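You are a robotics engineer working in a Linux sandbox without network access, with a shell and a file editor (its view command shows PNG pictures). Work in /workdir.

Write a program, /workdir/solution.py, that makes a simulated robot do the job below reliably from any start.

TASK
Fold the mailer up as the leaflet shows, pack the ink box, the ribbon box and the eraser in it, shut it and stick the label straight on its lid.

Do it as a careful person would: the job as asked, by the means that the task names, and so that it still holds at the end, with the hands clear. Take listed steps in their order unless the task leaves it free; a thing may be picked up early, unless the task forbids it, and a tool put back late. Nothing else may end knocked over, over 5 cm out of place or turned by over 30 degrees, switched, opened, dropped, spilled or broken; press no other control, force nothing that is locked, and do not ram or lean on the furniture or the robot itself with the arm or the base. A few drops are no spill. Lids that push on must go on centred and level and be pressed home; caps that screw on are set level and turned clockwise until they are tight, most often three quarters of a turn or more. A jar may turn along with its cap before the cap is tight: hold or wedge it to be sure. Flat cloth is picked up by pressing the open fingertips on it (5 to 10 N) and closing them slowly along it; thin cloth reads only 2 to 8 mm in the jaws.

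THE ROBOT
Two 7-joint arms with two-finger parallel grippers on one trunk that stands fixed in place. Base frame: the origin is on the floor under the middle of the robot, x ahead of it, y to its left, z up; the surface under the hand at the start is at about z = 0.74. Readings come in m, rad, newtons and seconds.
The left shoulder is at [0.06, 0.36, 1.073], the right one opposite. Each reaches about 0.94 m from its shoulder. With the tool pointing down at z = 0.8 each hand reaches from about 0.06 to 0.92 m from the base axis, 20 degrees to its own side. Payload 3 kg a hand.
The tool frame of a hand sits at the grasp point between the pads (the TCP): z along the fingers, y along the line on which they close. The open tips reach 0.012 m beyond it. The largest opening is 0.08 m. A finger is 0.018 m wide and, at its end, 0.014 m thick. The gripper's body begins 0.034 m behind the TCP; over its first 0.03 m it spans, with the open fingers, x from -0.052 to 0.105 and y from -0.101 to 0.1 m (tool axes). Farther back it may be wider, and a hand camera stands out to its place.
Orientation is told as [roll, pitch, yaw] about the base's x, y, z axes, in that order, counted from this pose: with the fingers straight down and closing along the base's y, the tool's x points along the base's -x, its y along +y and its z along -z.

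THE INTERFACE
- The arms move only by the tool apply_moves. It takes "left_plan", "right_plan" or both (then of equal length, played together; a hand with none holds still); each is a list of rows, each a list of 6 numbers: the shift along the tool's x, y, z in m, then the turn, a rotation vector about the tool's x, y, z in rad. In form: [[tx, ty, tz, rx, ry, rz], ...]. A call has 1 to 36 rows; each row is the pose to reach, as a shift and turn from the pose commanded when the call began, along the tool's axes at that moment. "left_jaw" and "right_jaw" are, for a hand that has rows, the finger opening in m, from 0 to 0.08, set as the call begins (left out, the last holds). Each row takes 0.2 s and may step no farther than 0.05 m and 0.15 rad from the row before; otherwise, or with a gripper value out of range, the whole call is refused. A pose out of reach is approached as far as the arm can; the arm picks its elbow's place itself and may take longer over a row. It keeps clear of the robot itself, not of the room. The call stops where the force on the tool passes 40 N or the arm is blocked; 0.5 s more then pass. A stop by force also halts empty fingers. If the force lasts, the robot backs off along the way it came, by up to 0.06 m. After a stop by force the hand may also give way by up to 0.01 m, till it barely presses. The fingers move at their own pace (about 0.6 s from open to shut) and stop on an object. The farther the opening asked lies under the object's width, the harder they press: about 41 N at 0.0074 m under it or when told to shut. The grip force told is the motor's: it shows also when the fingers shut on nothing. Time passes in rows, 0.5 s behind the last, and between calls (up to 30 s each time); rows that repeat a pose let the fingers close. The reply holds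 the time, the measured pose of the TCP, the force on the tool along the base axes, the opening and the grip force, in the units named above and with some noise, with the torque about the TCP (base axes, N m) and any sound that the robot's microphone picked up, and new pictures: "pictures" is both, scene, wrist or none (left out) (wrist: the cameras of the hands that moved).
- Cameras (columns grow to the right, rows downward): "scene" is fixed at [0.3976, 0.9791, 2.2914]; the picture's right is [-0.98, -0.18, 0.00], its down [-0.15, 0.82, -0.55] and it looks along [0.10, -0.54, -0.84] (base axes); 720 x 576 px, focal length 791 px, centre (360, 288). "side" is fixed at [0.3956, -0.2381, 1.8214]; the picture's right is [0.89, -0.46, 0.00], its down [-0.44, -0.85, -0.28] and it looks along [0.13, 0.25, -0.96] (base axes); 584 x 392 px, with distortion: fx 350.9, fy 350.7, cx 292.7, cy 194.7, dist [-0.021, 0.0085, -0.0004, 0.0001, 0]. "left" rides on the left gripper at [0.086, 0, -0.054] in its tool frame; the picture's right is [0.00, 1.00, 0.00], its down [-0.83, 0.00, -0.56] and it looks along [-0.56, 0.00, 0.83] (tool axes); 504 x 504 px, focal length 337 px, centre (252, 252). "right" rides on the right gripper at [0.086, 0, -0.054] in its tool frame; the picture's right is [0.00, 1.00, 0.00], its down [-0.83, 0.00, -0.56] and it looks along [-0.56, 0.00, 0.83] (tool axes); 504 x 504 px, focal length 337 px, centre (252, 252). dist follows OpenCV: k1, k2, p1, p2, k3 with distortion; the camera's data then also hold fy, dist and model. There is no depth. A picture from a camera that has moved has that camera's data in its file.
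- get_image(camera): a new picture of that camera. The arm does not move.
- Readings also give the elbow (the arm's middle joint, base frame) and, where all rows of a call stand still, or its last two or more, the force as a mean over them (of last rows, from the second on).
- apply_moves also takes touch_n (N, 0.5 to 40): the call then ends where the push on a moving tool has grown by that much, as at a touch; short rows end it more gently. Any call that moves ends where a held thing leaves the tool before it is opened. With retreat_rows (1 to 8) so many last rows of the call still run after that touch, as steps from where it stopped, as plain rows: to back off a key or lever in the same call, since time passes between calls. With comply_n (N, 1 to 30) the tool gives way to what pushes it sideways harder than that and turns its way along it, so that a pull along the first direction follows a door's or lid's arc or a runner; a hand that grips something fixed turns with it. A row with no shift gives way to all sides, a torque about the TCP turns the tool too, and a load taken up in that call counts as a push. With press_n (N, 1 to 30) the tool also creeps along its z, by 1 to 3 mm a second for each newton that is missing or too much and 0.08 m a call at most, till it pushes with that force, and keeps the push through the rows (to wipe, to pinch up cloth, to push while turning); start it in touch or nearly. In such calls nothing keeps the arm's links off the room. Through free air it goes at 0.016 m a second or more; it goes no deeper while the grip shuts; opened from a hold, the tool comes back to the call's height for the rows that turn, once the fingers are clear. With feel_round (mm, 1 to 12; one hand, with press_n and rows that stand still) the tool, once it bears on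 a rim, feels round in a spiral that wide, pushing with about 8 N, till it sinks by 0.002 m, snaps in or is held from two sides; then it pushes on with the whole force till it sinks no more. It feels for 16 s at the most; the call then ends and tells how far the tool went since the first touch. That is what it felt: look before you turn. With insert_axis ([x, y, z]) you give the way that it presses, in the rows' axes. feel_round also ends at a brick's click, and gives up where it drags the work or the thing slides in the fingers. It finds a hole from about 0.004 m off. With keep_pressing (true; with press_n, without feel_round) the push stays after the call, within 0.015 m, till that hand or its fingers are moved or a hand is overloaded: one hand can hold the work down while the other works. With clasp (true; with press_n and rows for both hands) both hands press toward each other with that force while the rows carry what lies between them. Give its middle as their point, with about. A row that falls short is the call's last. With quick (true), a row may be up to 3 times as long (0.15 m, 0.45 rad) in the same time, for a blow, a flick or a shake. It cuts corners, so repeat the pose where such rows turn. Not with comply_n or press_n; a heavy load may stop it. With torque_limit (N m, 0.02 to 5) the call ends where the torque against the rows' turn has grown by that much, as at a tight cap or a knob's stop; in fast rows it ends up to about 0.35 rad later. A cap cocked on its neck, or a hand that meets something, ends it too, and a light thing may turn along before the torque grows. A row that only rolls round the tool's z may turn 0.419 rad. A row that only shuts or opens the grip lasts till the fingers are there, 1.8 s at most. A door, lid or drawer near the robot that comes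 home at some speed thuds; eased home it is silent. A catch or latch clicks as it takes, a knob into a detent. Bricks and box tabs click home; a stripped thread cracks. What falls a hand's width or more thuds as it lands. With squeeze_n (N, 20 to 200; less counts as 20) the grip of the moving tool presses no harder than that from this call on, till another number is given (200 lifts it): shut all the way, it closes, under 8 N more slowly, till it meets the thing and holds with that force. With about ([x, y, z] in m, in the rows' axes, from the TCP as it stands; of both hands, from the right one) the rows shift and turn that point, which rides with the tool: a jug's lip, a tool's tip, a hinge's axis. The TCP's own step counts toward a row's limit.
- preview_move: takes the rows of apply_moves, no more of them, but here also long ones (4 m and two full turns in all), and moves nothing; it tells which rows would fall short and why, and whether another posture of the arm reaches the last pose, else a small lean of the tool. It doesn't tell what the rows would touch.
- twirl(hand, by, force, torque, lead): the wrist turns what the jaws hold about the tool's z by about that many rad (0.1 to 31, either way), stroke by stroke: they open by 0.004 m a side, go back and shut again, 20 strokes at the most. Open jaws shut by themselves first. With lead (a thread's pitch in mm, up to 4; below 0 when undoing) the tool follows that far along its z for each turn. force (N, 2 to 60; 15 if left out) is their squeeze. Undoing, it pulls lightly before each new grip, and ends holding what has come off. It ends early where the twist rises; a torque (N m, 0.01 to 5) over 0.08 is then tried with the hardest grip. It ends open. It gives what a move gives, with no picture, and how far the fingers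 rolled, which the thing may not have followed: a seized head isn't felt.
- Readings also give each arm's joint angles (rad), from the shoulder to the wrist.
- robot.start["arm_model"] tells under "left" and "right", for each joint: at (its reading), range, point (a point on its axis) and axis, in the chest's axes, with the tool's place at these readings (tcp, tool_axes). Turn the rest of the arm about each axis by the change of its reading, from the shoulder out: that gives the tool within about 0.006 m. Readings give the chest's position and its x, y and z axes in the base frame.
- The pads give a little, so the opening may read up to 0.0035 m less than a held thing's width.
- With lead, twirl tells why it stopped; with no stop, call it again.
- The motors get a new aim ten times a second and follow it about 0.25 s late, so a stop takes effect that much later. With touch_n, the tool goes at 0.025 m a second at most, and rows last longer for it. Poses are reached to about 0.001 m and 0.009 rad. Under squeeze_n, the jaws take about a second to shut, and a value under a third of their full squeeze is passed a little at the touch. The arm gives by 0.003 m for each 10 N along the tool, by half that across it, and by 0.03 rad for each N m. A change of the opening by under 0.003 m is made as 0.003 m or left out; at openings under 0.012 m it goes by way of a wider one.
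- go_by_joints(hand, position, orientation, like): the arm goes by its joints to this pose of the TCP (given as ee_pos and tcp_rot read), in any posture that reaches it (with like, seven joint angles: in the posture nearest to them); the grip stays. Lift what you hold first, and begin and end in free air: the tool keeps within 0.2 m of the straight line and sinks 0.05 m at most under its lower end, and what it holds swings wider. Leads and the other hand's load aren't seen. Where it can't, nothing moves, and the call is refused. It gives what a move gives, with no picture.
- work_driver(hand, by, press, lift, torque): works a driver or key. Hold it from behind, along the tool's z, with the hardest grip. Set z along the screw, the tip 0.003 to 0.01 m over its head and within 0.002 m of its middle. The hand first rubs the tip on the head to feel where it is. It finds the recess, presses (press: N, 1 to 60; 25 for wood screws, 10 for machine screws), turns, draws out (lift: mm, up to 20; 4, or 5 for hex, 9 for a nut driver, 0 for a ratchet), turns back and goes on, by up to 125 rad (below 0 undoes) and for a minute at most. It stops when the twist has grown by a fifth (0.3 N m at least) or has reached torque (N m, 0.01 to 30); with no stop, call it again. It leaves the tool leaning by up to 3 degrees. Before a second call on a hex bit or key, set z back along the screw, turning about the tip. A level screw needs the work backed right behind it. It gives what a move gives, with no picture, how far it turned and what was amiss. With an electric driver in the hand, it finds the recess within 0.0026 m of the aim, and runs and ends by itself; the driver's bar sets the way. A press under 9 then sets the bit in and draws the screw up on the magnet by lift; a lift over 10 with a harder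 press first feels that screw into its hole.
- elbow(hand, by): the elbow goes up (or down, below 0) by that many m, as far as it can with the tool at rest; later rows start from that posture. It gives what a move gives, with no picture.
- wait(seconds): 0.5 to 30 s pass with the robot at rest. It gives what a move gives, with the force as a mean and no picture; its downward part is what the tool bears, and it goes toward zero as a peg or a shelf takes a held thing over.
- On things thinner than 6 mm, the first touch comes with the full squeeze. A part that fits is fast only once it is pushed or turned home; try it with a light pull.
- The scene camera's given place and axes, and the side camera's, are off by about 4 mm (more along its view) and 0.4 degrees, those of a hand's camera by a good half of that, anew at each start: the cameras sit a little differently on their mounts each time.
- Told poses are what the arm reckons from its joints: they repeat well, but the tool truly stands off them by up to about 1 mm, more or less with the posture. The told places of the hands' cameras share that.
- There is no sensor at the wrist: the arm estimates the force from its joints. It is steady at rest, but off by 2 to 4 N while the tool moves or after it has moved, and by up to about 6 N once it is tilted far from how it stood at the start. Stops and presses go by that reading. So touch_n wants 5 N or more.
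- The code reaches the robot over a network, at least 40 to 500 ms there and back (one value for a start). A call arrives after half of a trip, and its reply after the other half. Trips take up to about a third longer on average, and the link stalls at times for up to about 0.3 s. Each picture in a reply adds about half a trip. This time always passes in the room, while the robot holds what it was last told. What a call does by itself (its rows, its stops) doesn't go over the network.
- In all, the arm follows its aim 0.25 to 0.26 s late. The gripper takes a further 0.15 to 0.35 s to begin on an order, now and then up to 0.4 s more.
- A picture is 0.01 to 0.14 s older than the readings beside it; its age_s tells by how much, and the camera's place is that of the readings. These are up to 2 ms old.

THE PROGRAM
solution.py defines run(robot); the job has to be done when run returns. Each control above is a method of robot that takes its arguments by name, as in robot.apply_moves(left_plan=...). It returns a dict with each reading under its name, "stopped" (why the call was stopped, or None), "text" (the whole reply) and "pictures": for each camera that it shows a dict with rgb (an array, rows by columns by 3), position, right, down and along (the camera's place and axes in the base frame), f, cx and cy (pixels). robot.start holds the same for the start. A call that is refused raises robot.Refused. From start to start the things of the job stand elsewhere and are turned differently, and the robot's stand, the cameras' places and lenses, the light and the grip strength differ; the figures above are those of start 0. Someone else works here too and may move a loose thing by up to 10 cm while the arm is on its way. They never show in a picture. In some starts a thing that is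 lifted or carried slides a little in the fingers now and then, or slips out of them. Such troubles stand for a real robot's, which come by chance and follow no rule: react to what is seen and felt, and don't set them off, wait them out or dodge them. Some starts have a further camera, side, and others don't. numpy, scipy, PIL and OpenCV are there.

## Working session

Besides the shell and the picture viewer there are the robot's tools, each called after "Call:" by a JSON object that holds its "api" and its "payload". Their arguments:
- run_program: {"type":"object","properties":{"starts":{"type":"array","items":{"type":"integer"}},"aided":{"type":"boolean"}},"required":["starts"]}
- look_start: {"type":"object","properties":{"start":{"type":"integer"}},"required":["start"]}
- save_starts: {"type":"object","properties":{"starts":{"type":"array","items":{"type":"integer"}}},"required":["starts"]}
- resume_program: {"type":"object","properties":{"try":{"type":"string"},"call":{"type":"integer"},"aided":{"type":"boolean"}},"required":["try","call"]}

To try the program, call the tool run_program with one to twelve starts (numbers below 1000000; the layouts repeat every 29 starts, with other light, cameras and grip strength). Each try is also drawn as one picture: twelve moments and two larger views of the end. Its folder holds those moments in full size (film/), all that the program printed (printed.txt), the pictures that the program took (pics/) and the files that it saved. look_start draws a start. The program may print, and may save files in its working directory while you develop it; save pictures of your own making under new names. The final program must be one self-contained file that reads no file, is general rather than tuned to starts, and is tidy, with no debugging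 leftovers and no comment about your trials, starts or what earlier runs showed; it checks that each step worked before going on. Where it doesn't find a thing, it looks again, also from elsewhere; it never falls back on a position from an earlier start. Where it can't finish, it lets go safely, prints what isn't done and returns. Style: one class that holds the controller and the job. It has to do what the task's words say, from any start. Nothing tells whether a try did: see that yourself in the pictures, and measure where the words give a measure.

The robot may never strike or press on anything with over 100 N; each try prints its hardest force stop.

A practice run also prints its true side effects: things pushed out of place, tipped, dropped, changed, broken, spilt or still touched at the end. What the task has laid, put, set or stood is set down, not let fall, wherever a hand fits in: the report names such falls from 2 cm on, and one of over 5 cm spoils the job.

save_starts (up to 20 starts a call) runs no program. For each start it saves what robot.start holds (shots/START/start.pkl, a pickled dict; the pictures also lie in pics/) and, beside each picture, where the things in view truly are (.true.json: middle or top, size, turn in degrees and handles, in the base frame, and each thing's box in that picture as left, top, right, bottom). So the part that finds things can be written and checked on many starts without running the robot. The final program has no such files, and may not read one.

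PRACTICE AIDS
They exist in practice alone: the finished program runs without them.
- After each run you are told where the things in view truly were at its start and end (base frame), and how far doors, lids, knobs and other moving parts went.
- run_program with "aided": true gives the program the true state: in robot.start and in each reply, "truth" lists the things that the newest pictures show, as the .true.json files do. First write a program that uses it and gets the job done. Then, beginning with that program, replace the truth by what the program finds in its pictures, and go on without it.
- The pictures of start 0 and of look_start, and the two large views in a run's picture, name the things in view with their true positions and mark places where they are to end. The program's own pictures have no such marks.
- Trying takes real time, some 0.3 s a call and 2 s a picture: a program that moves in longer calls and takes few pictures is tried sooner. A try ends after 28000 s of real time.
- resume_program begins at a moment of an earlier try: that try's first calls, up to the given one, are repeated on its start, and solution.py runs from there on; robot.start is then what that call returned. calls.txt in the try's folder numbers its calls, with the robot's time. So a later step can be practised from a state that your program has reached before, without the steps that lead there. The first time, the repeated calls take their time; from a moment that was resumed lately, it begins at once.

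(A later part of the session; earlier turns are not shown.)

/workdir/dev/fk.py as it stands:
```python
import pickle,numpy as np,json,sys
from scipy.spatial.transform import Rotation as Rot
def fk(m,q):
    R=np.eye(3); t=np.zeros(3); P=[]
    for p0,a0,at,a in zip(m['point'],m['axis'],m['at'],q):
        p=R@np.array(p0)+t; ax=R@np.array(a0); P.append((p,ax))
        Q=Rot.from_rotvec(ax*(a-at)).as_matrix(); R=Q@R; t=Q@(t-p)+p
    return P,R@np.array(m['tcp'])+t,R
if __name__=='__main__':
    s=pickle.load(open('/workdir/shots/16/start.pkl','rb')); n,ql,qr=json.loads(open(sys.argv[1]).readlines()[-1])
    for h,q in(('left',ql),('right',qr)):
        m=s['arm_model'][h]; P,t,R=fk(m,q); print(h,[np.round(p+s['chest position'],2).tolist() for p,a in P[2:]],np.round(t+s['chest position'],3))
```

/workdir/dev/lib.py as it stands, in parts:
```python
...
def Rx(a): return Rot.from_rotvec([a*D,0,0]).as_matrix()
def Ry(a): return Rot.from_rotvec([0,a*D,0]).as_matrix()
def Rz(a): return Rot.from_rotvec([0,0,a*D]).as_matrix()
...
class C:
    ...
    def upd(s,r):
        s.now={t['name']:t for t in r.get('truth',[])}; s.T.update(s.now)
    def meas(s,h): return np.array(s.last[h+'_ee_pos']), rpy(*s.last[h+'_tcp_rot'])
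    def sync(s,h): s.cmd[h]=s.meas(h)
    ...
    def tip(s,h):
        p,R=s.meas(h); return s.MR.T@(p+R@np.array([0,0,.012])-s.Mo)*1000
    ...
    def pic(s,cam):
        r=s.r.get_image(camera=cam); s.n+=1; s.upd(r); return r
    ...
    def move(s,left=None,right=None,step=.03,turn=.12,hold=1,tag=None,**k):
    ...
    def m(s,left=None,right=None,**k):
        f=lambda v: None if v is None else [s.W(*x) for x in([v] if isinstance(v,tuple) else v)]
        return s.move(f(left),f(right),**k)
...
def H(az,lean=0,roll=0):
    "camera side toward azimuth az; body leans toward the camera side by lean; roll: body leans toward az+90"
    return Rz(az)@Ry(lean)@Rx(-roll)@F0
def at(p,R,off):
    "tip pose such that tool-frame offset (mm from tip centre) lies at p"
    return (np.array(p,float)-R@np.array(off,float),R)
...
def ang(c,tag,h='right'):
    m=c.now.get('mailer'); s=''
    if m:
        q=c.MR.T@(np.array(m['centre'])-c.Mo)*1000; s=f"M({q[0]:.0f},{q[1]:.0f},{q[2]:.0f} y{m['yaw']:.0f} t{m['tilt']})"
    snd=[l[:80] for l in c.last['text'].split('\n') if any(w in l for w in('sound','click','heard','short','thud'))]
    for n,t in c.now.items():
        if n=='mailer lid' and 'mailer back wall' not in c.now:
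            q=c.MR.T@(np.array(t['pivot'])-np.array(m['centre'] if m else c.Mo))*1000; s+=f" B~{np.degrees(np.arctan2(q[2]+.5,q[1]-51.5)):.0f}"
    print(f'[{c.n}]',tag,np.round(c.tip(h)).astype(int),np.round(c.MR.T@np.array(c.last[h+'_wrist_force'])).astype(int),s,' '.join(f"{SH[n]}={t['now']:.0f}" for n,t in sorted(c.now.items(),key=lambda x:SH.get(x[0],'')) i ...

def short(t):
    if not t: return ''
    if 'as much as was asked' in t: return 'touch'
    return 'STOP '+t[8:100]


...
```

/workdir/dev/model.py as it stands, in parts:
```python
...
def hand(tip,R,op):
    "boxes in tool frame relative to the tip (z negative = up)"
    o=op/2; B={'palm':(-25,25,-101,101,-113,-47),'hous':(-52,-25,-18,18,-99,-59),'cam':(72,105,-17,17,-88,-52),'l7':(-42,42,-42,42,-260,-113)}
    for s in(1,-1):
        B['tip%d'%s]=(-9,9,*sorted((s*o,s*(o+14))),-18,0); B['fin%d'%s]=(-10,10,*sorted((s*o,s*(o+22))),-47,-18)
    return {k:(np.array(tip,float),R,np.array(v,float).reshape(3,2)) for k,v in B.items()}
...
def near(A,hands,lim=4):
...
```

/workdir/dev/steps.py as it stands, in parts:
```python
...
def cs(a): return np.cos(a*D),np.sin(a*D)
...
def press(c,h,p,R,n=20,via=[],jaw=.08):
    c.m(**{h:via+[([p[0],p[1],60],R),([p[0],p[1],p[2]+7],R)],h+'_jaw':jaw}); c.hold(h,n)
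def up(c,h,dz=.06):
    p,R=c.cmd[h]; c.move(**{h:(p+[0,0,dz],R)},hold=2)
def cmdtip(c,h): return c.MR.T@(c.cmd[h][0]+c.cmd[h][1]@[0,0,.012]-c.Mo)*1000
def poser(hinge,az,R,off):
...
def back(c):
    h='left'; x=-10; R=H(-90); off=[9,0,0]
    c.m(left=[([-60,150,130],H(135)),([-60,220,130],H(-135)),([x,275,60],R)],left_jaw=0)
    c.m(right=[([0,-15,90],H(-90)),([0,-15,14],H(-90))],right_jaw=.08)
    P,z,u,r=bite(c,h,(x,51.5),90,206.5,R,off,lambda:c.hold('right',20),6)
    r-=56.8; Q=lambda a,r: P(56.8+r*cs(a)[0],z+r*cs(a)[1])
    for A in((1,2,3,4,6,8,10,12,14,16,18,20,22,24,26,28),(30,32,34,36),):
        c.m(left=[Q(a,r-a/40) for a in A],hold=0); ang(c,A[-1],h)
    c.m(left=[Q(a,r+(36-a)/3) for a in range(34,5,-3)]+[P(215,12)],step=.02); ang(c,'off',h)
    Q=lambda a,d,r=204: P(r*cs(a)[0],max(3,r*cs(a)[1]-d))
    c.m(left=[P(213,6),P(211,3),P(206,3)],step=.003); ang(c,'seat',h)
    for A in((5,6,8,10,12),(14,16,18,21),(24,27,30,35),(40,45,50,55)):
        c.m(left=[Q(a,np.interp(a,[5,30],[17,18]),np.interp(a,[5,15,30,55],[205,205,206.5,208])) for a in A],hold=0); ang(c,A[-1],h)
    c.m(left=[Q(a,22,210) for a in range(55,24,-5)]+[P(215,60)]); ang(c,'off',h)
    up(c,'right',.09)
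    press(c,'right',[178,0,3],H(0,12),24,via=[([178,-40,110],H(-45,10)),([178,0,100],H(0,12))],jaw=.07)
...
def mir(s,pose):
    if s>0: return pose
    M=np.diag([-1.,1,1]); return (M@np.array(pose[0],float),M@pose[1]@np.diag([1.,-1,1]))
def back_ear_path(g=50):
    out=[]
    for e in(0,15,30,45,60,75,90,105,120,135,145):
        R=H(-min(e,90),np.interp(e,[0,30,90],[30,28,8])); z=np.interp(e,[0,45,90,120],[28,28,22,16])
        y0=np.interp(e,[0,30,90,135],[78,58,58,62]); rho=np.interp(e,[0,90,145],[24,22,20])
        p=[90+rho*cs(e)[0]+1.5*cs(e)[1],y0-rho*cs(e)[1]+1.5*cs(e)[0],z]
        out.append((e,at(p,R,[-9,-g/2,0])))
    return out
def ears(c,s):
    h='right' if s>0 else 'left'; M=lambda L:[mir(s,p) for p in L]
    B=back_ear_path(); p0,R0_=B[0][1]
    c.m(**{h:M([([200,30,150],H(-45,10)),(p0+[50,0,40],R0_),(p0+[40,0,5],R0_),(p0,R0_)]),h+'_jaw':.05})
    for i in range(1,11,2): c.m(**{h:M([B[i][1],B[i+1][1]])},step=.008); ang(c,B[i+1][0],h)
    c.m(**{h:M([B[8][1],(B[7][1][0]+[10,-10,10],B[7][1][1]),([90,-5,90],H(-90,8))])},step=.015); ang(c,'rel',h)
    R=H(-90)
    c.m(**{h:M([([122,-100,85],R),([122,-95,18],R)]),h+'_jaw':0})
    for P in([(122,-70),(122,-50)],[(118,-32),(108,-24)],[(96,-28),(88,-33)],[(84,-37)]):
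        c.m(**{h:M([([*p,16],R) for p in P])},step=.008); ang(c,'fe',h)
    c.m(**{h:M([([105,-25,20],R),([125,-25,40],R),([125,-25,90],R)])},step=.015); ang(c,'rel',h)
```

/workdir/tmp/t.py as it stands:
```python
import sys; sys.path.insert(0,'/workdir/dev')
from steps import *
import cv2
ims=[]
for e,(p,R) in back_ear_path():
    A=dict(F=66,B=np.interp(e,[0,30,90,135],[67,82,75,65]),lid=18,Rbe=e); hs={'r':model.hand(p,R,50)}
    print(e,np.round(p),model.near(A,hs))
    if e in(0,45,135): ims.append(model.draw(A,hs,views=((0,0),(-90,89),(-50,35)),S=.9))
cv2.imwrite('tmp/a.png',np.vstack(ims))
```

View /workdir/tmp/a.png

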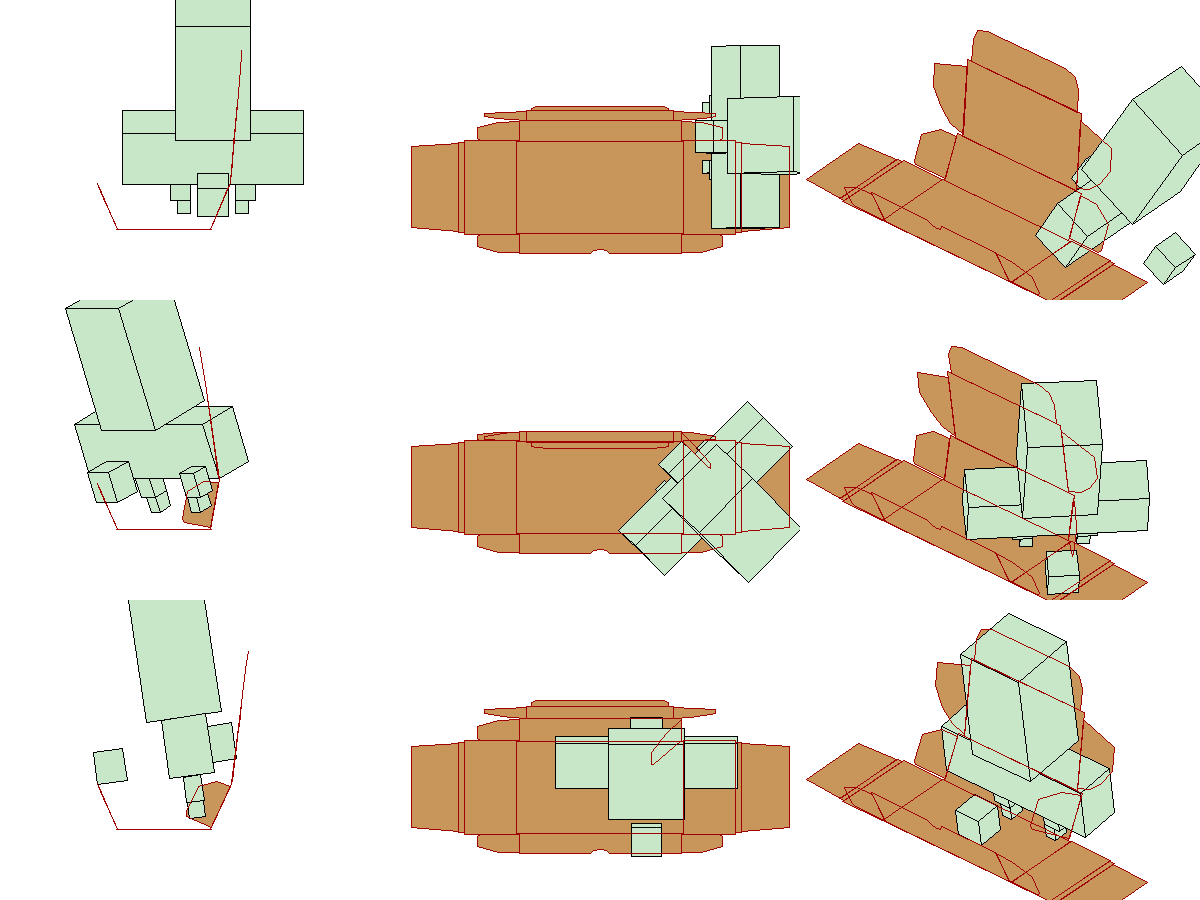

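```bash
cd /workdir; python - <<'E'
s=open('dev/steps.py').read()
s=s.replace("np.interp(e,[0,30,90],[30,28,8])); z=np.interp(e,[0,45,90,120],[28,28,22,16])","np.interp(e,[0,30,60,90],[30,28,14,7])); z=np.interp(e,[0,45,90,120],[28,30,25,21])")
s=s.replace("(p0+[50,0,40],R0_),(p0+[40,0,5],R0_),(p0,R0_)]),h+'_jaw':.05})","(p0+[70,0,60],R0_),(p0+[40,0,8],R0_),(p0+[15,0,2],R0_),(p0,R0_)]),h+'_jaw':.05})")
s=s.replace("([200,30,150],H(-45,10))","([200,110,220],H(-45,10))")
open('dev/steps.py','w').write(s)
E
cat > solution.py <<'E'
import sys; sys.path.insert(0,'/workdir/dev')
from steps import *
def run(robot):
    c=C(robot); c.Mo=np.array([.4545,-.0142,.74]); c.MR=Rz(-84.4)
    c.hold('right',20)
    c.m(left=([-170,188,231],H(-90)))
    ears(c,-1)
    up(c,'right',.09); c.m(right=([230,0,150],H(0)))
    press(c,'left',[-178,0,3],H(180,12),20,via=[([-178,-10,110],H(-135,10)),([-178,0,100],H(180,12))],jaw=.07)
    ears(c,1)
    c.pic('scene'); c.pic('right')
E
```

```text
(no output)
```

Call:
{"api": "resume_program", "payload": {"try": "037_start16", "call": 56, "aided": true}}

```text
start 16: the program ran to its end; ended at 130 s after 1 calls; force stops 1, the hardest at 41 N; side effects: mo box right inner is still touched; picture: runs/038_start16/film.png
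truly, at the start (base frame, m): mailer middle [0.454, -0.014, 0.741], turned -85.0 degrees; ink box middle [0.584, 0.256, 0.749], turned -146.0 degrees; mailer inside top [0.458, -0.014, 0.743], turned -85.0 degrees; ribbon box middle [0.611, 0.391, 0.748], turned 67.0 degrees; eraser middle [0.57, -0.343, 0.748], turned -16.0 degrees; label middle [0.652, -0.262, 0.799], turned -79.0 degrees; label feeder middle [0.689, -0.254, 0.775], turned -79.0 degrees; mailer right lid wing middle [0.621, -0.103, 0.741], turned to 0.0 degrees (shut 90.0, open 0.0); mailer right back ear middle [0.542, -0.12, 0.741], turned to 0.0 degrees (shut 90.0, open 0.0); mailer right inner wall middle [0.469, -0.198, 0.741], turned to -0.0 degrees (shut 90.0, open 0.0); mailer left lid wing middle [0.604, 0.101, 0.741], turned to 0.0 degrees (shut 90.0, open 0.0); mailer right wall top middle [0.467, -0.168, 0.741], turned to -0.0 degrees (shut 90.0, open 0.0); leaflet middle [0.882, -0.057, 0.873], turned -95.0 degrees; mailer left back ear middle [0.523, 0.104, 0.741], turned to 0.0 degrees (shut 90.0, open 0.0); mailer right outer wall middle [0.464, -0.136, 0.741], turned to -0.0 degrees (shut 90.0, open 0.0); mailer left inner wall middle [0.439, 0.17, 0.741], turned to -0.0 degrees (shut 90.0, open 0.0)
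truly, at the end (base frame, m): mailer middle [0.454, -0.015, 0.742], turned -84.0 degrees; ink box middle [0.584, 0.256, 0.749], turned -146.0 degrees; mailer inside top [0.458, -0.014, 0.743], turned -84.0 degrees; ribbon box middle [0.611, 0.391, 0.748], turned 67.0 degrees; eraser middle [0.57, -0.343, 0.748], turned -16.0 degrees; label middle [0.652, -0.262, 0.799], turned -79.0 degrees; mailer right inner wall middle [0.474, -0.198, 0.741], turned to 0.4 degrees (shut 90.0, open 0.0); mailer right wall top middle [0.47, -0.168, 0.742], turned to -0.5 degrees (shut 90.0, open 0.0); mailer right outer wall middle [0.467, -0.136, 0.742], turned to 0.0 degrees (shut 90.0, open 0.0); mailer right back ear middle [0.528, -0.12, 0.766], turned to -0.0 degrees (shut 90.0, open 0.0); mailer right front ear middle [0.404, -0.133, 0.766], turned to -0.0 degrees (shut 90.0, open 0.0); mailer tuck flap middle [0.537, -0.006, 0.918], turned to 1.5 degrees (shut 90.0, open 0.0); mailer right lid wing middle [0.542, -0.109, 0.844], turned to -0.0 degrees (shut 90.0, open 0.0); mailer lid middle [0.532, -0.006, 0.844], turned to 17.8 degrees (shut 90.0, open 0.0); mailer left lid wing middle [0.521, 0.096, 0.844], turned to -0.0 degrees (shut 90.0, open 0.0); mailer back wall middle [0.517, -0.008, 0.768], turned to 67.3 degrees (shut 90.0, open 0.0)
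truly, parts that move: mailer right lid wing turns from 90 (shut) to 0 (open) degrees: 0 at the start, 0 to 0 on the way, -0 at the end; mailer right back ear turns from 90 (shut) to 0 (open) degrees: 0 at the start, 0 to 0 on the way, -0 at the end; mailer right inner wall turns from 90 (shut) to 0 (open) degrees: -0 at the start, -0.1 to 0.6 on the way, 0.4 at the end; mailer left lid wing turns from 90 (shut) to 0 (open) degrees: 0 at the start, 0 to 0 on the way, -0 at the end; mailer right wall top turns from 90 (shut) to 0 (open) degrees: -0 at the start, -0.6 to -0 on the way, -0.5 at the end; mailer left back ear turns from 90 (shut) to 0 (open) degrees: 0 at the start, 0 to 0 on the way, 0 at the end; mailer right outer wall turns from 90 (shut) to 0 (open) degrees: -0 at the start, -0 to -0 on the way, 0 at the end; mailer left inner wall turns from 90 (shut) to 0 (open) degrees: -0 at the start, -0 to -0 on the way, -0 at the end
[1] !! [180   1   5] [-2 -2  6] M(1,-1,2 y-84 t0) B=67 lid=18 tuck=2 STOP in row 5 (right hand): the force on the tool passed its limit at 41 N (the readings are from
```

```bash
cd /workdir; sed -i "/c.hold('right',20)/d" solution.py; python - <<'E'
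s=open('dev/steps.py').read()
s=s.replace("c.move(**{h:(p+[0,0,dz],R)},hold=2)","c.move(**{h:(p+[0,0,dz],R)},hold=2)\n    if np.linalg.norm(c.meas(h)[0]-c.cmd[h][0])>.003: c.sync(h)")
open('dev/steps.py','w').write(s)
E
```

```text
(no output)
```

Call:
{"api": "resume_program", "payload": {"try": "037_start16", "call": 56, "aided": true}}

```text
start 16: the program ran to its end; ended at 143 s after 6 calls; force stops 0; side effects: mo box left back ear is still touched; mo box right inner is still touched; mo box flap is still touched; picture: runs/039_start16/film.png
truly, at the start (base frame, m): mailer middle [0.454, -0.014, 0.741], turned -85.0 degrees; ink box middle [0.584, 0.256, 0.749], turned -146.0 degrees; mailer inside top [0.458, -0.014, 0.743], turned -85.0 degrees; ribbon box middle [0.611, 0.391, 0.748], turned 67.0 degrees; eraser middle [0.57, -0.343, 0.748], turned -16.0 degrees; label middle [0.652, -0.262, 0.799], turned -79.0 degrees; label feeder middle [0.689, -0.254, 0.775], turned -79.0 degrees; mailer right lid wing middle [0.621, -0.103, 0.741], turned to 0.0 degrees (shut 90.0, open 0.0); mailer right back ear middle [0.542, -0.12, 0.741], turned to 0.0 degrees (shut 90.0, open 0.0); mailer right inner wall middle [0.469, -0.198, 0.741], turned to -0.0 degrees (shut 90.0, open 0.0); mailer left lid wing middle [0.604, 0.101, 0.741], turned to 0.0 degrees (shut 90.0, open 0.0); mailer right wall top middle [0.467, -0.168, 0.741], turned to -0.0 degrees (shut 90.0, open 0.0); leaflet middle [0.882, -0.057, 0.873], turned -95.0 degrees; mailer left back ear middle [0.523, 0.104, 0.741], turned to 0.0 degrees (shut 90.0, open 0.0); mailer right outer wall middle [0.464, -0.136, 0.741], turned to -0.0 degrees (shut 90.0, open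 0.0); mailer left inner wall middle [0.439, 0.17, 0.741], turned to -0.0 degrees (shut 90.0, open 0.0)
truly, at the end (base frame, m): mailer middle [0.455, -0.014, 0.742], turned -84.0 degrees; ink box middle [0.584, 0.256, 0.749], turned -146.0 degrees; mailer inside top [0.459, -0.014, 0.743], turned -84.0 degrees; ribbon box middle [0.611, 0.391, 0.748], turned 67.0 degrees; eraser middle [0.57, -0.343, 0.748], turned -16.0 degrees; label middle [0.652, -0.262, 0.799], turned -79.0 degrees; mailer right inner wall middle [0.474, -0.198, 0.741], turned to 0.6 degrees (shut 90.0, open 0.0); mailer left back ear middle [0.487, 0.08, 0.775], turned to 88.8 degrees (shut 90.0, open 0.0); mailer right wall top middle [0.471, -0.167, 0.741], turned to -0.4 degrees (shut 90.0, open 0.0); mailer right outer wall middle [0.467, -0.136, 0.742], turned to -0.3 degrees (shut 90.0, open 0.0); mailer left outer wall middle [0.442, 0.107, 0.742], turned to 0.3 degrees (shut 90.0, open 0.0); mailer back wall middle [0.517, -0.008, 0.768], turned to 66.3 degrees (shut 90.0, open 0.0); mailer right front ear middle [0.404, -0.133, 0.766], turned to -0.0 degrees (shut 90.0, open 0.0); mailer left lid wing middle [0.521, 0.096, 0.844], turned to -0.0 degrees (shut 90.0, open 0.0); mailer right back ear middle [0.528, -0.12, 0.767], turned to -0.0 degrees (shut 90.0, open 0.0); mailer left wall top middle [0.439, 0.139, 0.742], turned to -0.0 degrees (shut 90.0, open 0.0)
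truly, parts that move: mailer right lid wing turns from 90 (shut) to 0 (open) degrees: 0 at the start, 0 to 0 on the way, -0 at the end; mailer right back ear turns from 90 (shut) to 0 (open) degrees: 0 at the start, 0 to 0 on the way, -0 at the end; mailer right inner wall turns from 90 (shut) to 0 (open) degrees: -0 at the start, -0 to 0.6 on the way, 0.6 at the end; mailer left lid wing turns from 90 (shut) to 0 (open) degrees: 0 at the start, 0 to 0 on the way, -0 at the end; mailer right wall top turns from 90 (shut) to 0 (open) degrees: -0 at the start, -0.6 to -0 on the way, -0.4 at the end; mailer left back ear turns from 90 (shut) to 0 (open) degrees: 0 at the start, 0 to 89.1 on the way, 88.8 at the end; mailer right outer wall turns from 90 (shut) to 0 (open) degrees: -0 at the start, -0.3 to 0.1 on the way, -0.3 at the end; mailer left inner wall turns from 90 (shut) to 0 (open) degrees: -0 at the start, -0 to -0 on the way, -0 at the end
[3] 30 [-105   21   26] [-3 -1  2] M(-0,1,2 y-84 t0) Lbe=27 
[4] 60 [-85  18  27] [-2  0  2] M(-0,1,2 y-84 t0) Lbe=62 
[5] the left forearm leant on something, up to 4 N
[5] 90 [-67  25  24] [-1 -2  1] M(-0,1,1 y-84 t0) B=67 Lbe=89 
[6] the left forearm leant on something, up to 5 N
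left hand out of reach, approached as far as the arm can: row 1 (row 1: joint 5, 6 at its end (1 is at the shoulder); short by 0.008 m and 0.017 rad)
```

```bash
cd /workdir; cut -c1-70 runs/039_start16/q.txt; python dev/fk.py runs/039_start16/q.txt
```

```text
[1, [0.525, 0.243, -0.216, 1.993, 0.068, 0.916, 0.374], [0.778, 0.468,
[2, [0.478, 0.464, 0.017, 2.332, 1.485, 0.422, -2.388], [0.778, 0.468,
[3, [0.635, 0.459, 0.028, 2.309, 2.236, 0.161, -2.501], [0.778, 0.468,
[4, [0.45, 0.642, 0.344, 2.018, 2.349, -0.377, -2.136], [0.777, 0.468,
[5, [0.632, 0.773, 0.098, 1.721, 2.852, -0.574, -2.108], [0.777, 0.468
[6, [0.632, 0.773, 0.098, 1.723, 2.85, -0.572, -2.11], [0.777, 0.468, 
left [[0.24, 0.23, 1.3], [0.28, 0.19, 1.24], [0.5, -0.02, 0.99], [0.5, -0.02, 0.99], [0.46, 0.05, 0.87]] [0.472 0.055 0.775]
right [[0.16, -0.26, 1.36], [0.23, -0.23, 1.32], [0.4, -0.19, 0.97], [0.4, -0.19, 0.97], [0.48, -0.22, 0.85]] [ 0.474 -0.195  0.756]
```

```bash
cd /workdir
python - <<'E'
s=open('dev/lib.py').read()
s+='''
def _elb(s,h,by):
    s.last=s.r.elbow(hand=h,by=by); s.n+=1; s.upd(s.last); s.sync(h); print('elbow',h,s.last[h+'_elbow'],s.last[h+'_joint angles'])
C.elb=_elb
'''
s=s.replace("short(c.last['stopped']),*snd,","short(c.last['stopped']),*snd,'q',*np.round(c.last[h+'_joint angles'][4:7],1),'ez',round(c.last[h+'_elbow'][2],2),")
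open('dev/lib.py','w').write(s)
s=open('dev/steps.py').read()
s=s.replace("R=H(-min(e,90),np.interp(e,[0,30,60,90],[30,28,14,7]));","R=Rx(np.interp(e,[0,90],[0,5]))@Ry(np.interp(e,[0,15,60,90],[30,30,10,0]))@H(-min(e,90));")
s=s.replace("y0=np.interp(e,[0,30,90,135],[78,58,58,62]); rho=np.interp(e,[0,90,145],[24,22,20])","y0=np.interp(e,[0,30,90,135],[78,62,60,61]); rho=np.interp(e,[0,90,145],[24,27,28])")
open('dev/steps.py','w').write(s)
E
sed -i "s/    ears(c,-1)/    c.elb('left',-.14); ears(c,-1)/; s/    ears(c,1)/    c.elb('right',-.12); ears(c,1)/" solution.py; python tmp/t.py
```

```text
0 [122.  54.  24.] ['r.hous-Rw:3']
15 [116.  39.  27.] ['r.hous-Rw:-5']
30 [108.  25.  30.] ['r.palm-Rw:-4', 'r.hous-Rw:-13']
45 [98. 20. 32.] ['r.palm-Rw:-7', 'r.hous-lid:-2', 'r.hous-Rw:-12', 'r.tip-1-Rbe:4']
60 [87. 19. 30.] ['r.palm-Rw:-3', 'r.hous-lid:-8', 'r.hous-Rw:-10', 'r.l7-Rw:1', 'r.tip-1-Rbe:2', 'r.fin-1-Rbe:3']
75 [77. 20. 27.] ['r.hous-lid:-9', 'r.hous-Rw:-9', 'r.l7-lid:2', 'r.l7-tuck:3', 'r.l7-Rw:-2', 'r.tip-1-Rbe:1', 'r.fin-1-Rbe:1']
90 [66. 24. 24.] ['r.hous-lid:-7', 'r.hous-Rw:-4', 'r.tip-1-Rbe:-0', 'r.fin-1-Rbe:-0']
105 [59. 25. 22.] ['r.hous-lid:-3', 'r.hous-Rw:3', 'r.tip-1-Rbe:-1', 'r.fin-1-Rbe:1']
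120 [53. 27. 20.] ['r.hous-lid:-1', 'r.tip-1-Rbe:-1', 'r.fin-1-Rbe:2']
135 [46. 31. 20.] ['r.hous-lid:-0', 'r.tip-1-Rbe:-1']
145 [43. 35. 20.] ['r.hous-lid:-3', 'r.tip-1-Rbe:-1']
```

Call:
{"api": "resume_program", "payload": {"try": "037_start16", "call": 56, "aided": true}}

```text
start 16: the program ran to its end; ended at 157 s after 13 calls; force stops 1, the hardest at 40 N; side effects: mo box right inner is still touched; mo box front is still touched; picture: runs/040_start16/film.png
truly, at the start (base frame, m): mailer middle [0.454, -0.014, 0.741], turned -85.0 degrees; ink box middle [0.584, 0.256, 0.749], turned -146.0 degrees; mailer inside top [0.458, -0.014, 0.743], turned -85.0 degrees; ribbon box middle [0.611, 0.391, 0.748], turned 67.0 degrees; eraser middle [0.57, -0.343, 0.748], turned -16.0 degrees; label middle [0.652, -0.262, 0.799], turned -79.0 degrees; label feeder middle [0.689, -0.254, 0.775], turned -79.0 degrees; mailer right lid wing middle [0.621, -0.103, 0.741], turned to 0.0 degrees (shut 90.0, open 0.0); mailer right back ear middle [0.542, -0.12, 0.741], turned to 0.0 degrees (shut 90.0, open 0.0); mailer right inner wall middle [0.469, -0.198, 0.741], turned to -0.0 degrees (shut 90.0, open 0.0); mailer left lid wing middle [0.604, 0.101, 0.741], turned to 0.0 degrees (shut 90.0, open 0.0); mailer right wall top middle [0.467, -0.168, 0.741], turned to -0.0 degrees (shut 90.0, open 0.0); leaflet middle [0.882, -0.057, 0.873], turned -95.0 degrees; mailer left back ear middle [0.523, 0.104, 0.741], turned to 0.0 degrees (shut 90.0, open 0.0); mailer right outer wall middle [0.464, -0.136, 0.741], turned to -0.0 degrees (shut 90.0, open 0.0); mailer left inner wall middle [0.439, 0.17, 0.741], turned to -0.0 degrees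 (shut 90.0, open 0.0)
truly, at the end (base frame, m): mailer middle [0.493, -0.015, 0.742], turned -97.0 degrees; ink box middle [0.584, 0.256, 0.749], turned -146.0 degrees; mailer inside top [0.497, -0.016, 0.743], turned -97.0 degrees; ribbon box middle [0.611, 0.391, 0.748], turned 67.0 degrees; eraser middle [0.57, -0.343, 0.748], turned -16.0 degrees; label middle [0.652, -0.262, 0.799], turned -79.0 degrees; mailer right inner wall middle [0.47, -0.199, 0.741], turned to 0.4 degrees (shut 90.0, open 0.0); mailer left front ear middle [0.449, 0.104, 0.768], turned to 4.6 degrees (shut 90.0, open 0.0); mailer right wall top middle [0.474, -0.168, 0.742], turned to -0.4 degrees (shut 90.0, open 0.0); mailer right outer wall middle [0.478, -0.136, 0.742], turned to 0.0 degrees (shut 90.0, open 0.0); mailer left outer wall middle [0.508, 0.106, 0.742], turned to 0.0 degrees (shut 90.0, open 0.0); mailer right back ear middle [0.544, -0.135, 0.764], turned to -0.0 degrees (shut 90.0, open 0.0); mailer right front ear middle [0.419, -0.119, 0.767], turned to -0.0 degrees (shut 90.0, open 0.0); mailer front wall middle [0.433, -0.008, 0.768], turned to 71.3 degrees (shut 90.0, open 0.0); mailer left wall top middle [0.512, 0.138, 0.742], turned to 0.9 degrees (shut 90.0, open 0.0); mailer left inner wall middle [0.516, 0.168, 0.742], turned to 0.4 degrees (shut 90.0, open 0.0)
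truly, parts that move: mailer right lid wing turns from 90 (shut) to 0 (open) degrees: 0 at the start, 0 to 0 on the way, -0 at the end; mailer right back ear turns from 90 (shut) to 0 (open) degrees: 0 at the start, 0 to 0 on the way, -0 at the end; mailer right inner wall turns from 90 (shut) to 0 (open) degrees: -0 at the start, -0 to 0.6 on the way, 0.4 at the end; mailer left lid wing turns from 90 (shut) to 0 (open) degrees: 0 at the start, 0 to 0 on the way, -0 at the end; mailer right wall top turns from 90 (shut) to 0 (open) degrees: -0 at the start, -0.6 to -0 on the way, -0.4 at the end; mailer left back ear turns from 90 (shut) to 0 (open) degrees: 0 at the start, 0 to 144.7 on the way, 73.5 at the end; mailer right outer wall turns from 90 (shut) to 0 (open) degrees: -0 at the start, -0 to 0.3 on the way, 0 at the end; mailer left inner wall turns from 90 (shut) to 0 (open) degrees: -0 at the start, -0 to 0.4 on the way, 0.4 at the end
elbow left [0.156, 0.0859, 1.223] [1.52, 1.07, -1.543, 1.908, 1.1, 1.393, -0.236]
[4] 30 [-109   24   30] [-1  0  1] M(-0,1,2 y-84 t0) Lbe=24  q 1.8 0.9 -1.7 ez 1.27
[5] 60 [-88  19  30] [0 0 0] M(-0,1,2 y-84 t0) Lbe=57  q 1.5 0.7 -0.9 ez 1.25
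[6] 90 [-67  24  24] [ 0 -1  1] M(-0,1,2 y-84 t0) B=69 Lbe=89  q 1.4 0.8 -0.1 ez 1.21
[7] 120 [-53  27  20] [ 1 -2  2] M(-0,1,2 y-84 t0) B=67 F=66 Lbe=121  q 1.1 0.6 0.0 ez 1.25
[8] 145 [-44  35  20] [ 0 -1  0] M(-0,1,2 y-84 t0) B=58 F=66 Lbe=145 lid=16  q 0.9 0.5 0.1 ez 1.27
[9] rel [-91  -5  90] [ 0 -2  1] M(-0,1,2 y-84 t0) Lbe=74  q 0.8 0.4 0.2 ez 1.33
[11] fe [-123  -51   16] [ 1 -3 -1] M(0,4,2 y-85 t0) Lbe=74 Lfe=13  q 1.1 0.4 -0.0 ez 1.31
[12] fe [-112  -24   15] [-7 -3  0] M(5,21,2 y-90 t0) Lbe=74 Lfe=18 Lo=-1 Lt=1  q 1.0 0.4 -0.0 ez 1.3
[13] !! [-108  -25   16] [ 0  0 -1] M(5,38,2 y-97 t0) F=72 Lfe=5 Lt=1 STOP in row 3 (right hand): the force on the tool passed its limit at 40 N (the readings are from q 1.0 0.5 0.0 ez 1.3
```

```bash
cd /workdir
python - <<'E'
s=open('dev/steps.py').read()
i=s.index("    R=H(-90)\n    c.m(**{h:M([([122,-100,85]")
s=s[:i]+'''    B=front_ear_path(); p0,R0_=B[0][1]
    c.m(**{h:M([(p0+[0,-5,70],R0_),(p0+[0,-5,15],R0_),(p0,R0_)]),h+'_jaw':.07})
    for i in range(1,11,2): c.m(**{h:M([B[i][1],B[i+1][1]])},step=.008); ang(c,B[i+1][0],h)
    c.m(**{h:M([B[8][1],(B[6][1][0]+[10,0,10],B[6][1][1]),(B[6][1][0]+[15,0,70],B[6][1][1])])},step=.015); ang(c,'rel',h)
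def front_ear_path(g=70):
    out=[]
    for e in(0,15,30,45,60,75,90,105,120,135,145):
        az=np.interp(e,[30,90],[-135,-90]); R=H(az); z=20; rel=e-(az+180)
        y0=np.interp(e,[0,30,90,135],[82,62,60,61]); rho=np.interp(e,[0,90,145],[30,32,36]); d=1.5+9*abs(cs(rel)[1])
        p=[90+rho*cs(e)[0]+d*cs(e)[1],-y0+rho*cs(e)[1]-d*cs(e)[0],z]
        out.append((e,at(p,R,[0,-g/2,0])))
    return out
'''
open('dev/steps.py','w').write(s)
E
cat > tmp/t.py <<'E'
import sys; sys.path.insert(0,'/workdir/dev')
from steps import *
for e,(p,R) in front_ear_path():
    A=dict(F=np.interp(e,[0,30,90,135],[66,72,68,60]),B=64,lid=18,Rbe=74,Rfe=e); hs={'r':model.hand(p,R,70)}
    print(e,np.round(p),model.near(A,hs))
E
python tmp/t.py;  sed -i "s/c.elb('left',-.14); //; s/c.elb('right',-.12); //" solution.py
```

```text
0 [ 95. -65.  20.] []
15 [ 96. -45.  20.] ['r.fin-1-Rfe:4']
30 [ 94. -25.  20.] ['r.tip-1-Rfe:0', 'r.fin-1-Rfe:-2']
45 [ 85. -22.  20.] ['r.tip-1-Rfe:-0', 'r.fin-1-Rfe:-3']
60 [ 76. -22.  20.] ['r.tip-1-Rfe:-1', 'r.fin-1-Rfe:-3']
75 [ 66. -24.  20.] ['r.tip-1-Rfe:-0', 'r.fin-1-Rfe:-2']
90 [ 56. -28.  20.] ['r.tip-1-Rfe:-0', 'r.fin-1-Rfe:-0']
105 [ 50. -27.  20.] ['r.tip-1-Rfe:-0', 'r.fin-1-Rfe:1']
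120 [ 43. -28.  20.] ['r.tip-1-Rfe:-1', 'r.fin-1-Rfe:3']
135 [ 36. -30.  20.] ['r.tip-1-Rfe:-1']
145 [ 31. -33.  20.] ['r.tip-1-Rfe:-0']
```

Call:
{"api": "resume_program", "payload": {"try": "037_start16", "call": 56, "aided": true}}

```text
start 16: the program ran to its end; ended at 202 s after 37 calls; force stops 0; side effects: mo box left inner is still touched; picture: runs/041_start16/film.png
truly, at the start (base frame, m): mailer middle [0.454, -0.014, 0.741], turned -85.0 degrees; ink box middle [0.584, 0.256, 0.749], turned -146.0 degrees; mailer inside top [0.458, -0.014, 0.743], turned -85.0 degrees; ribbon box middle [0.611, 0.391, 0.748], turned 67.0 degrees; eraser middle [0.57, -0.343, 0.748], turned -16.0 degrees; label middle [0.652, -0.262, 0.799], turned -79.0 degrees; label feeder middle [0.689, -0.254, 0.775], turned -79.0 degrees; mailer right lid wing middle [0.621, -0.103, 0.741], turned to 0.0 degrees (shut 90.0, open 0.0); mailer right back ear middle [0.542, -0.12, 0.741], turned to 0.0 degrees (shut 90.0, open 0.0); mailer right inner wall middle [0.469, -0.198, 0.741], turned to -0.0 degrees (shut 90.0, open 0.0); mailer left lid wing middle [0.604, 0.101, 0.741], turned to 0.0 degrees (shut 90.0, open 0.0); mailer right wall top middle [0.467, -0.168, 0.741], turned to -0.0 degrees (shut 90.0, open 0.0); leaflet middle [0.882, -0.057, 0.873], turned -95.0 degrees; mailer left back ear middle [0.523, 0.104, 0.741], turned to 0.0 degrees (shut 90.0, open 0.0); mailer right outer wall middle [0.464, -0.136, 0.741], turned to -0.0 degrees (shut 90.0, open 0.0); mailer left inner wall middle [0.439, 0.17, 0.741], turned to -0.0 degrees (shut 90.0, open 0.0)
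truly, at the end (base frame, m): mailer middle [0.455, -0.015, 0.742], turned -84.0 degrees; ink box middle [0.584, 0.256, 0.749], turned -146.0 degrees; mailer inside top [0.459, -0.014, 0.743], turned -84.0 degrees; ribbon box middle [0.611, 0.391, 0.748], turned 67.0 degrees; eraser middle [0.57, -0.343, 0.748], turned -16.0 degrees; label middle [0.652, -0.262, 0.799], turned -79.0 degrees; mailer left inner wall middle [0.437, 0.169, 0.741], turned to 0.5 degrees (shut 90.0, open 0.0); mailer left wall top middle [0.44, 0.139, 0.741], turned to -0.4 degrees (shut 90.0, open 0.0); mailer left outer wall middle [0.443, 0.107, 0.741], turned to -0.0 degrees (shut 90.0, open 0.0); mailer right front ear middle [0.42, -0.114, 0.776], turned to 76.0 degrees (shut 90.0, open 0.0); mailer left front ear middle [0.4, 0.075, 0.776], turned to 76.6 degrees (shut 90.0, open 0.0); mailer left back ear middle [0.493, 0.086, 0.776], turned to 74.4 degrees (shut 90.0, open 0.0); mailer right back ear middle [0.512, -0.105, 0.776], turned to 73.8 degrees (shut 90.0, open 0.0); mailer front wall middle [0.39, -0.021, 0.766], turned to 60.7 degrees (shut 90.0, open 0.0); mailer right outer wall middle [0.468, -0.136, 0.742], turned to 0.0 degrees (shut 90.0, open 0.0); mailer right lid wing middle [0.56, -0.107, 0.839], turned to -0.0 degrees (shut 90.0, open 0.0)
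truly, parts that move: mailer right lid wing turns from 90 (shut) to 0 (open) degrees: 0 at the start, 0 to 0 on the way, -0 at the end; mailer right back ear turns from 90 (shut) to 0 (open) degrees: 0 at the start, 0 to 145.1 on the way, 73.8 at the end; mailer right inner wall turns from 90 (shut) to 0 (open) degrees: -0 at the start, -0 to 0.6 on the way, 0.4 at the end; mailer left lid wing turns from 90 (shut) to 0 (open) degrees: 0 at the start, 0 to 0 on the way, -0 at the end; mailer right wall top turns from 90 (shut) to 0 (open) degrees: -0 at the start, -0.6 to -0 on the way, -0.5 at the end; mailer left back ear turns from 90 (shut) to 0 (open) degrees: 0 at the start, 0 to 146.6 on the way, 74.4 at the end; mailer right outer wall turns from 90 (shut) to 0 (open) degrees: -0 at the start, -0 to 0.1 on the way, 0 at the end; mailer left inner wall turns from 90 (shut) to 0 (open) degrees: -0 at the start, -0 to 0.5 on the way, 0.5 at the end
[3] 30 [-108   24   30] [-1  0  0] M(-0,1,2 y-84 t0) Lbe=25  q 1.4 0.3 -1.7 ez 1.33
[4] 60 [-87  18  31] [-2 -1  1] M(-0,1,2 y-84 t0) Lbe=59  q 0.9 0.2 -0.6 ez 1.32
[5] 90 [-66  23  25] [-2  0  0] M(-0,1,2 y-84 t0) B=70 Lbe=91  q 0.7 0.4 0.2 ez 1.3
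[6] 120 [-53  27  21] [ 0 -1  1] M(-0,1,2 y-84 t0) B=68 Lbe=123 lid=15  q 0.7 0.4 0.3 ez 1.29
[7] 145 [-42  34  20] [-1 -1  1] M(-0,1,2 y-84 t0) B=61 F=66 Lbe=147 lid=15  q 0.7 0.4 0.3 ez 1.28
[8] rel [-89  -6  90] [-1  0  1] M(-0,1,2 y-84 t0) Lbe=74  q 0.5 0.3 0.4 ez 1.35
[10] 30 [-94 -26  20] [ 1 -2  0] M(-0,2,2 y-84 t0) F=78 Lbe=74 Lfe=24  q 1.0 0.5 0.9 ez 1.3
[11] 60 [-75 -22  21] [-1 -2  0] M(-0,2,2 y-84 t0) F=78 Lbe=74 Lfe=57  q 0.9 0.4 0.6 ez 1.3
[12] 90 [-56 -29  20] [-1  0  1] M(-0,2,2 y-84 t0) F=76 Lbe=74 Lfe=90  q 0.8 0.4 0.3 ez 1.3
[13] 120 [-43 -29  21] [0 0 1] M(-0,2,2 y-84 t0) B=61 F=69 Lbe=74 Lfe=126  q 0.8 0.4 0.3 ez 1.3
[14] 145 [-30 -33  20] [-1  1  1] M(-0,2,2 y-84 t0) B=61 F=62 Lbe=74 Lfe=150  q 0.8 0.5 0.3 ez 1.3
[15] rel [-71 -29  90] [ 1 -1  0] M(-0,2,2 y-84 t0) F=60 Lbe=74 Lfe=77  q 0.6 0.5 0.4 ez 1.35
[23] 30 [108  26  31] [ 3  2 -1] M(1,0,2 y-84 t0) Lbe=74 Rbe=26  q 1.3 0.5 -1.8 ez 1.32
[24] 60 [88 20 31] [0 1 0] M(1,0,2 y-84 t0) Lbe=74 Lfe=77 Rbe=59  q 1.1 0.4 -0.9 ez 1.32
[25] 90 [66 25 25] [ 1  0 -1] M(1,0,2 y-84 t0) B=70 Lbe=74 Lfe=77 Rbe=90  q 0.7 0.3 0.0 ez 1.3
[26] 120 [52 27 21] [2 0 0] M(1,0,1 y-84 t0) B=69 Lbe=74 Lfe=77 Rbe=122 lid=15  q 0.6 0.3 0.1 ez 1.3
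[27] 145 [42 35 21] [1 0 0] M(1,0,1 y-84 t0) B=59 F=60 Lbe=74 Lfe=77 Rbe=145 lid=15  q 0.4 0.3 0.2 ez 1.3
[28] rel [90 -5 91] [-1  2 -2] M(1,0,2 y-84 t0) Lbe=74 Lfe=77 Rbe=74  q 0.2 0.3 0.3 ez 1.36
[30] 30 [ 94 -25  21] [ 2 -1  0] M(1,0,2 y-84 t0) F=80 Lbe=74 Lfe=77 Rbe=74 Rfe=23  q 0.7 0.3 0.8 ez 1.32
[31] 60 [ 76 -22  21] [1 0 0] M(1,1,1 y-84 t0) F=80 Lbe=74 Lfe=77 Rbe=74 Rfe=56  q 0.6 0.3 0.5 ez 1.32
[32] 90 [ 57 -28  20] [1 1 0] M(1,1,1 y-84 t0) F=77 Lbe=74 Lfe=77 Rbe=74 Rfe=90  q 0.5 0.3 0.2 ez 1.32
[33] 120 [ 43 -27  21] [1 2 1] M(1,1,1 y-84 t0) B=59 F=69 Lbe=74 Lfe=77 Rbe=74 Rfe=124  q 0.4 0.3 0.3 ez 1.32
[34] 145 [ 31 -32  21] [1 1 0] M(1,0,1 y-84 t0) B=59 F=62 Lbe=74 Lfe=77 Rbe=74 Rfe=148  q 0.5 0.3 0.3 ez 1.32
[35] rel [ 72 -27  90] [-1  1 -1] M(1,0,2 y-84 t0) F=61 Lbe=74 Lfe=77 Rbe=74 Rfe=76  q 0.3 0.4 0.3 ez 1.36
```

```bash
cd /workdir; tail -1 runs/041_start16/calls.txt
cat >> dev/steps.py <<'E'
def pinch_front(c,s):
    "the hand of side s pinches the front wall"
    h='right' if s>0 else 'left'; M=lambda L:[mir(s,p) for p in L]; R=H(0,8)
    c.m(**{h:M([([66,-60,110],R),([66,-60,45],R),([66,-60,24],R)]),h+'_jaw':.07})
    c.m(**{h:M([([66,-51.5,24],R)]),h+'_jaw':0},step=.003,hold=5); ang(c,'pinched %.1f'%(c.last[h+'_opening']*1e3),h)
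def side_a(c,s):
    h='right' if s>0 else 'left'; o='left' if s>0 else 'right'; M=lambda L:[mir(s,p) for p in L]; R=H(-90); y=-18
    mv=lambda L,**k: c.m(**{h:M(L)},**k)
    P=lambda u,z,g=4,y=y: at([153.7+u,y,z],R,[0,g/2+14,0])
    mv([P(64,80),P(64,30)],**{h+'_jaw':.004})
    p,Rr=c.cmd[o]; c.move(**{o:(p-[0,0,.006],Rr)},step=.002,hold=2); ang(c,'holder',o)
    mv([P(63,zz) for zz in(18,11,7,5,3.8,3,*np.arange(2.6,-1.7,-.3))],hold=2); z=c.tip(h)[2]
    mv([P(59.3,z)],hold=3,step=.002); c.feel(h,[-s,0,0],8,k=3,first=3)
    u=s*c.tip(h)[0]-16-153.7; r=s*cmdtip(c,h)[0]-16-153.7; ang(c,f'bite z{z:.1f} u{u:.1f} r{r:.1f}',h)
    for A in(range(3,25,3),range(27,40,3),range(42,52,3)):
        mv([P(r*cs(a)[0],z+r*cs(a)[1]) for a in A],hold=0); ang(c,A[-1],h)
    mv([P((r+(51-a)/4)*cs(a)[0],z+(r+(51-a)/4)*cs(a)[1]) for a in range(48,11,-4)]+[P(66,10),P(62,3)]); ang(c,'off',h)
    for A in(range(10,41,5),range(45,71,5)):
        mv([P(54*cs(a)[0],max(3,z+54*cs(a)[1]-9)) for a in A],step=.006); ang(c,A[-1],h)
    cor=lambda a,rho=38: P(-1.5+rho*cs(a)[0]+3*cs(a)[1],5+rho*cs(a)[1]-3*cs(a)[0],y=np.interp(a,[80,130],[y,0]))
    for A in(range(76,101,6),range(106,140,6),range(142,173,6)):
        mv([cor(a,np.interp(a,[70,120],[42,48])) for a in A]); ang(c,A[-1],h)
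E
cat > solution.py <<'E'
import sys; sys.path.insert(0,'/workdir/dev')
from steps import *
def run(robot):
    c=C(robot); c.Mo=np.array([.4548,-.0145,.74]); c.MR=Rz(-84.4)
    press(c,'right',[175,0,3],H(-90),14,via=[([175,0,100],H(-90))],jaw=.03)
    up(c,'left',.1)
    pinch_front(c,-1)
    up(c,'right',.05)
    side_a(c,1)
    c.pic('scene'); c.pic('right'); c.pic('left')
E
```

```text
93 201.6 s get_image
```

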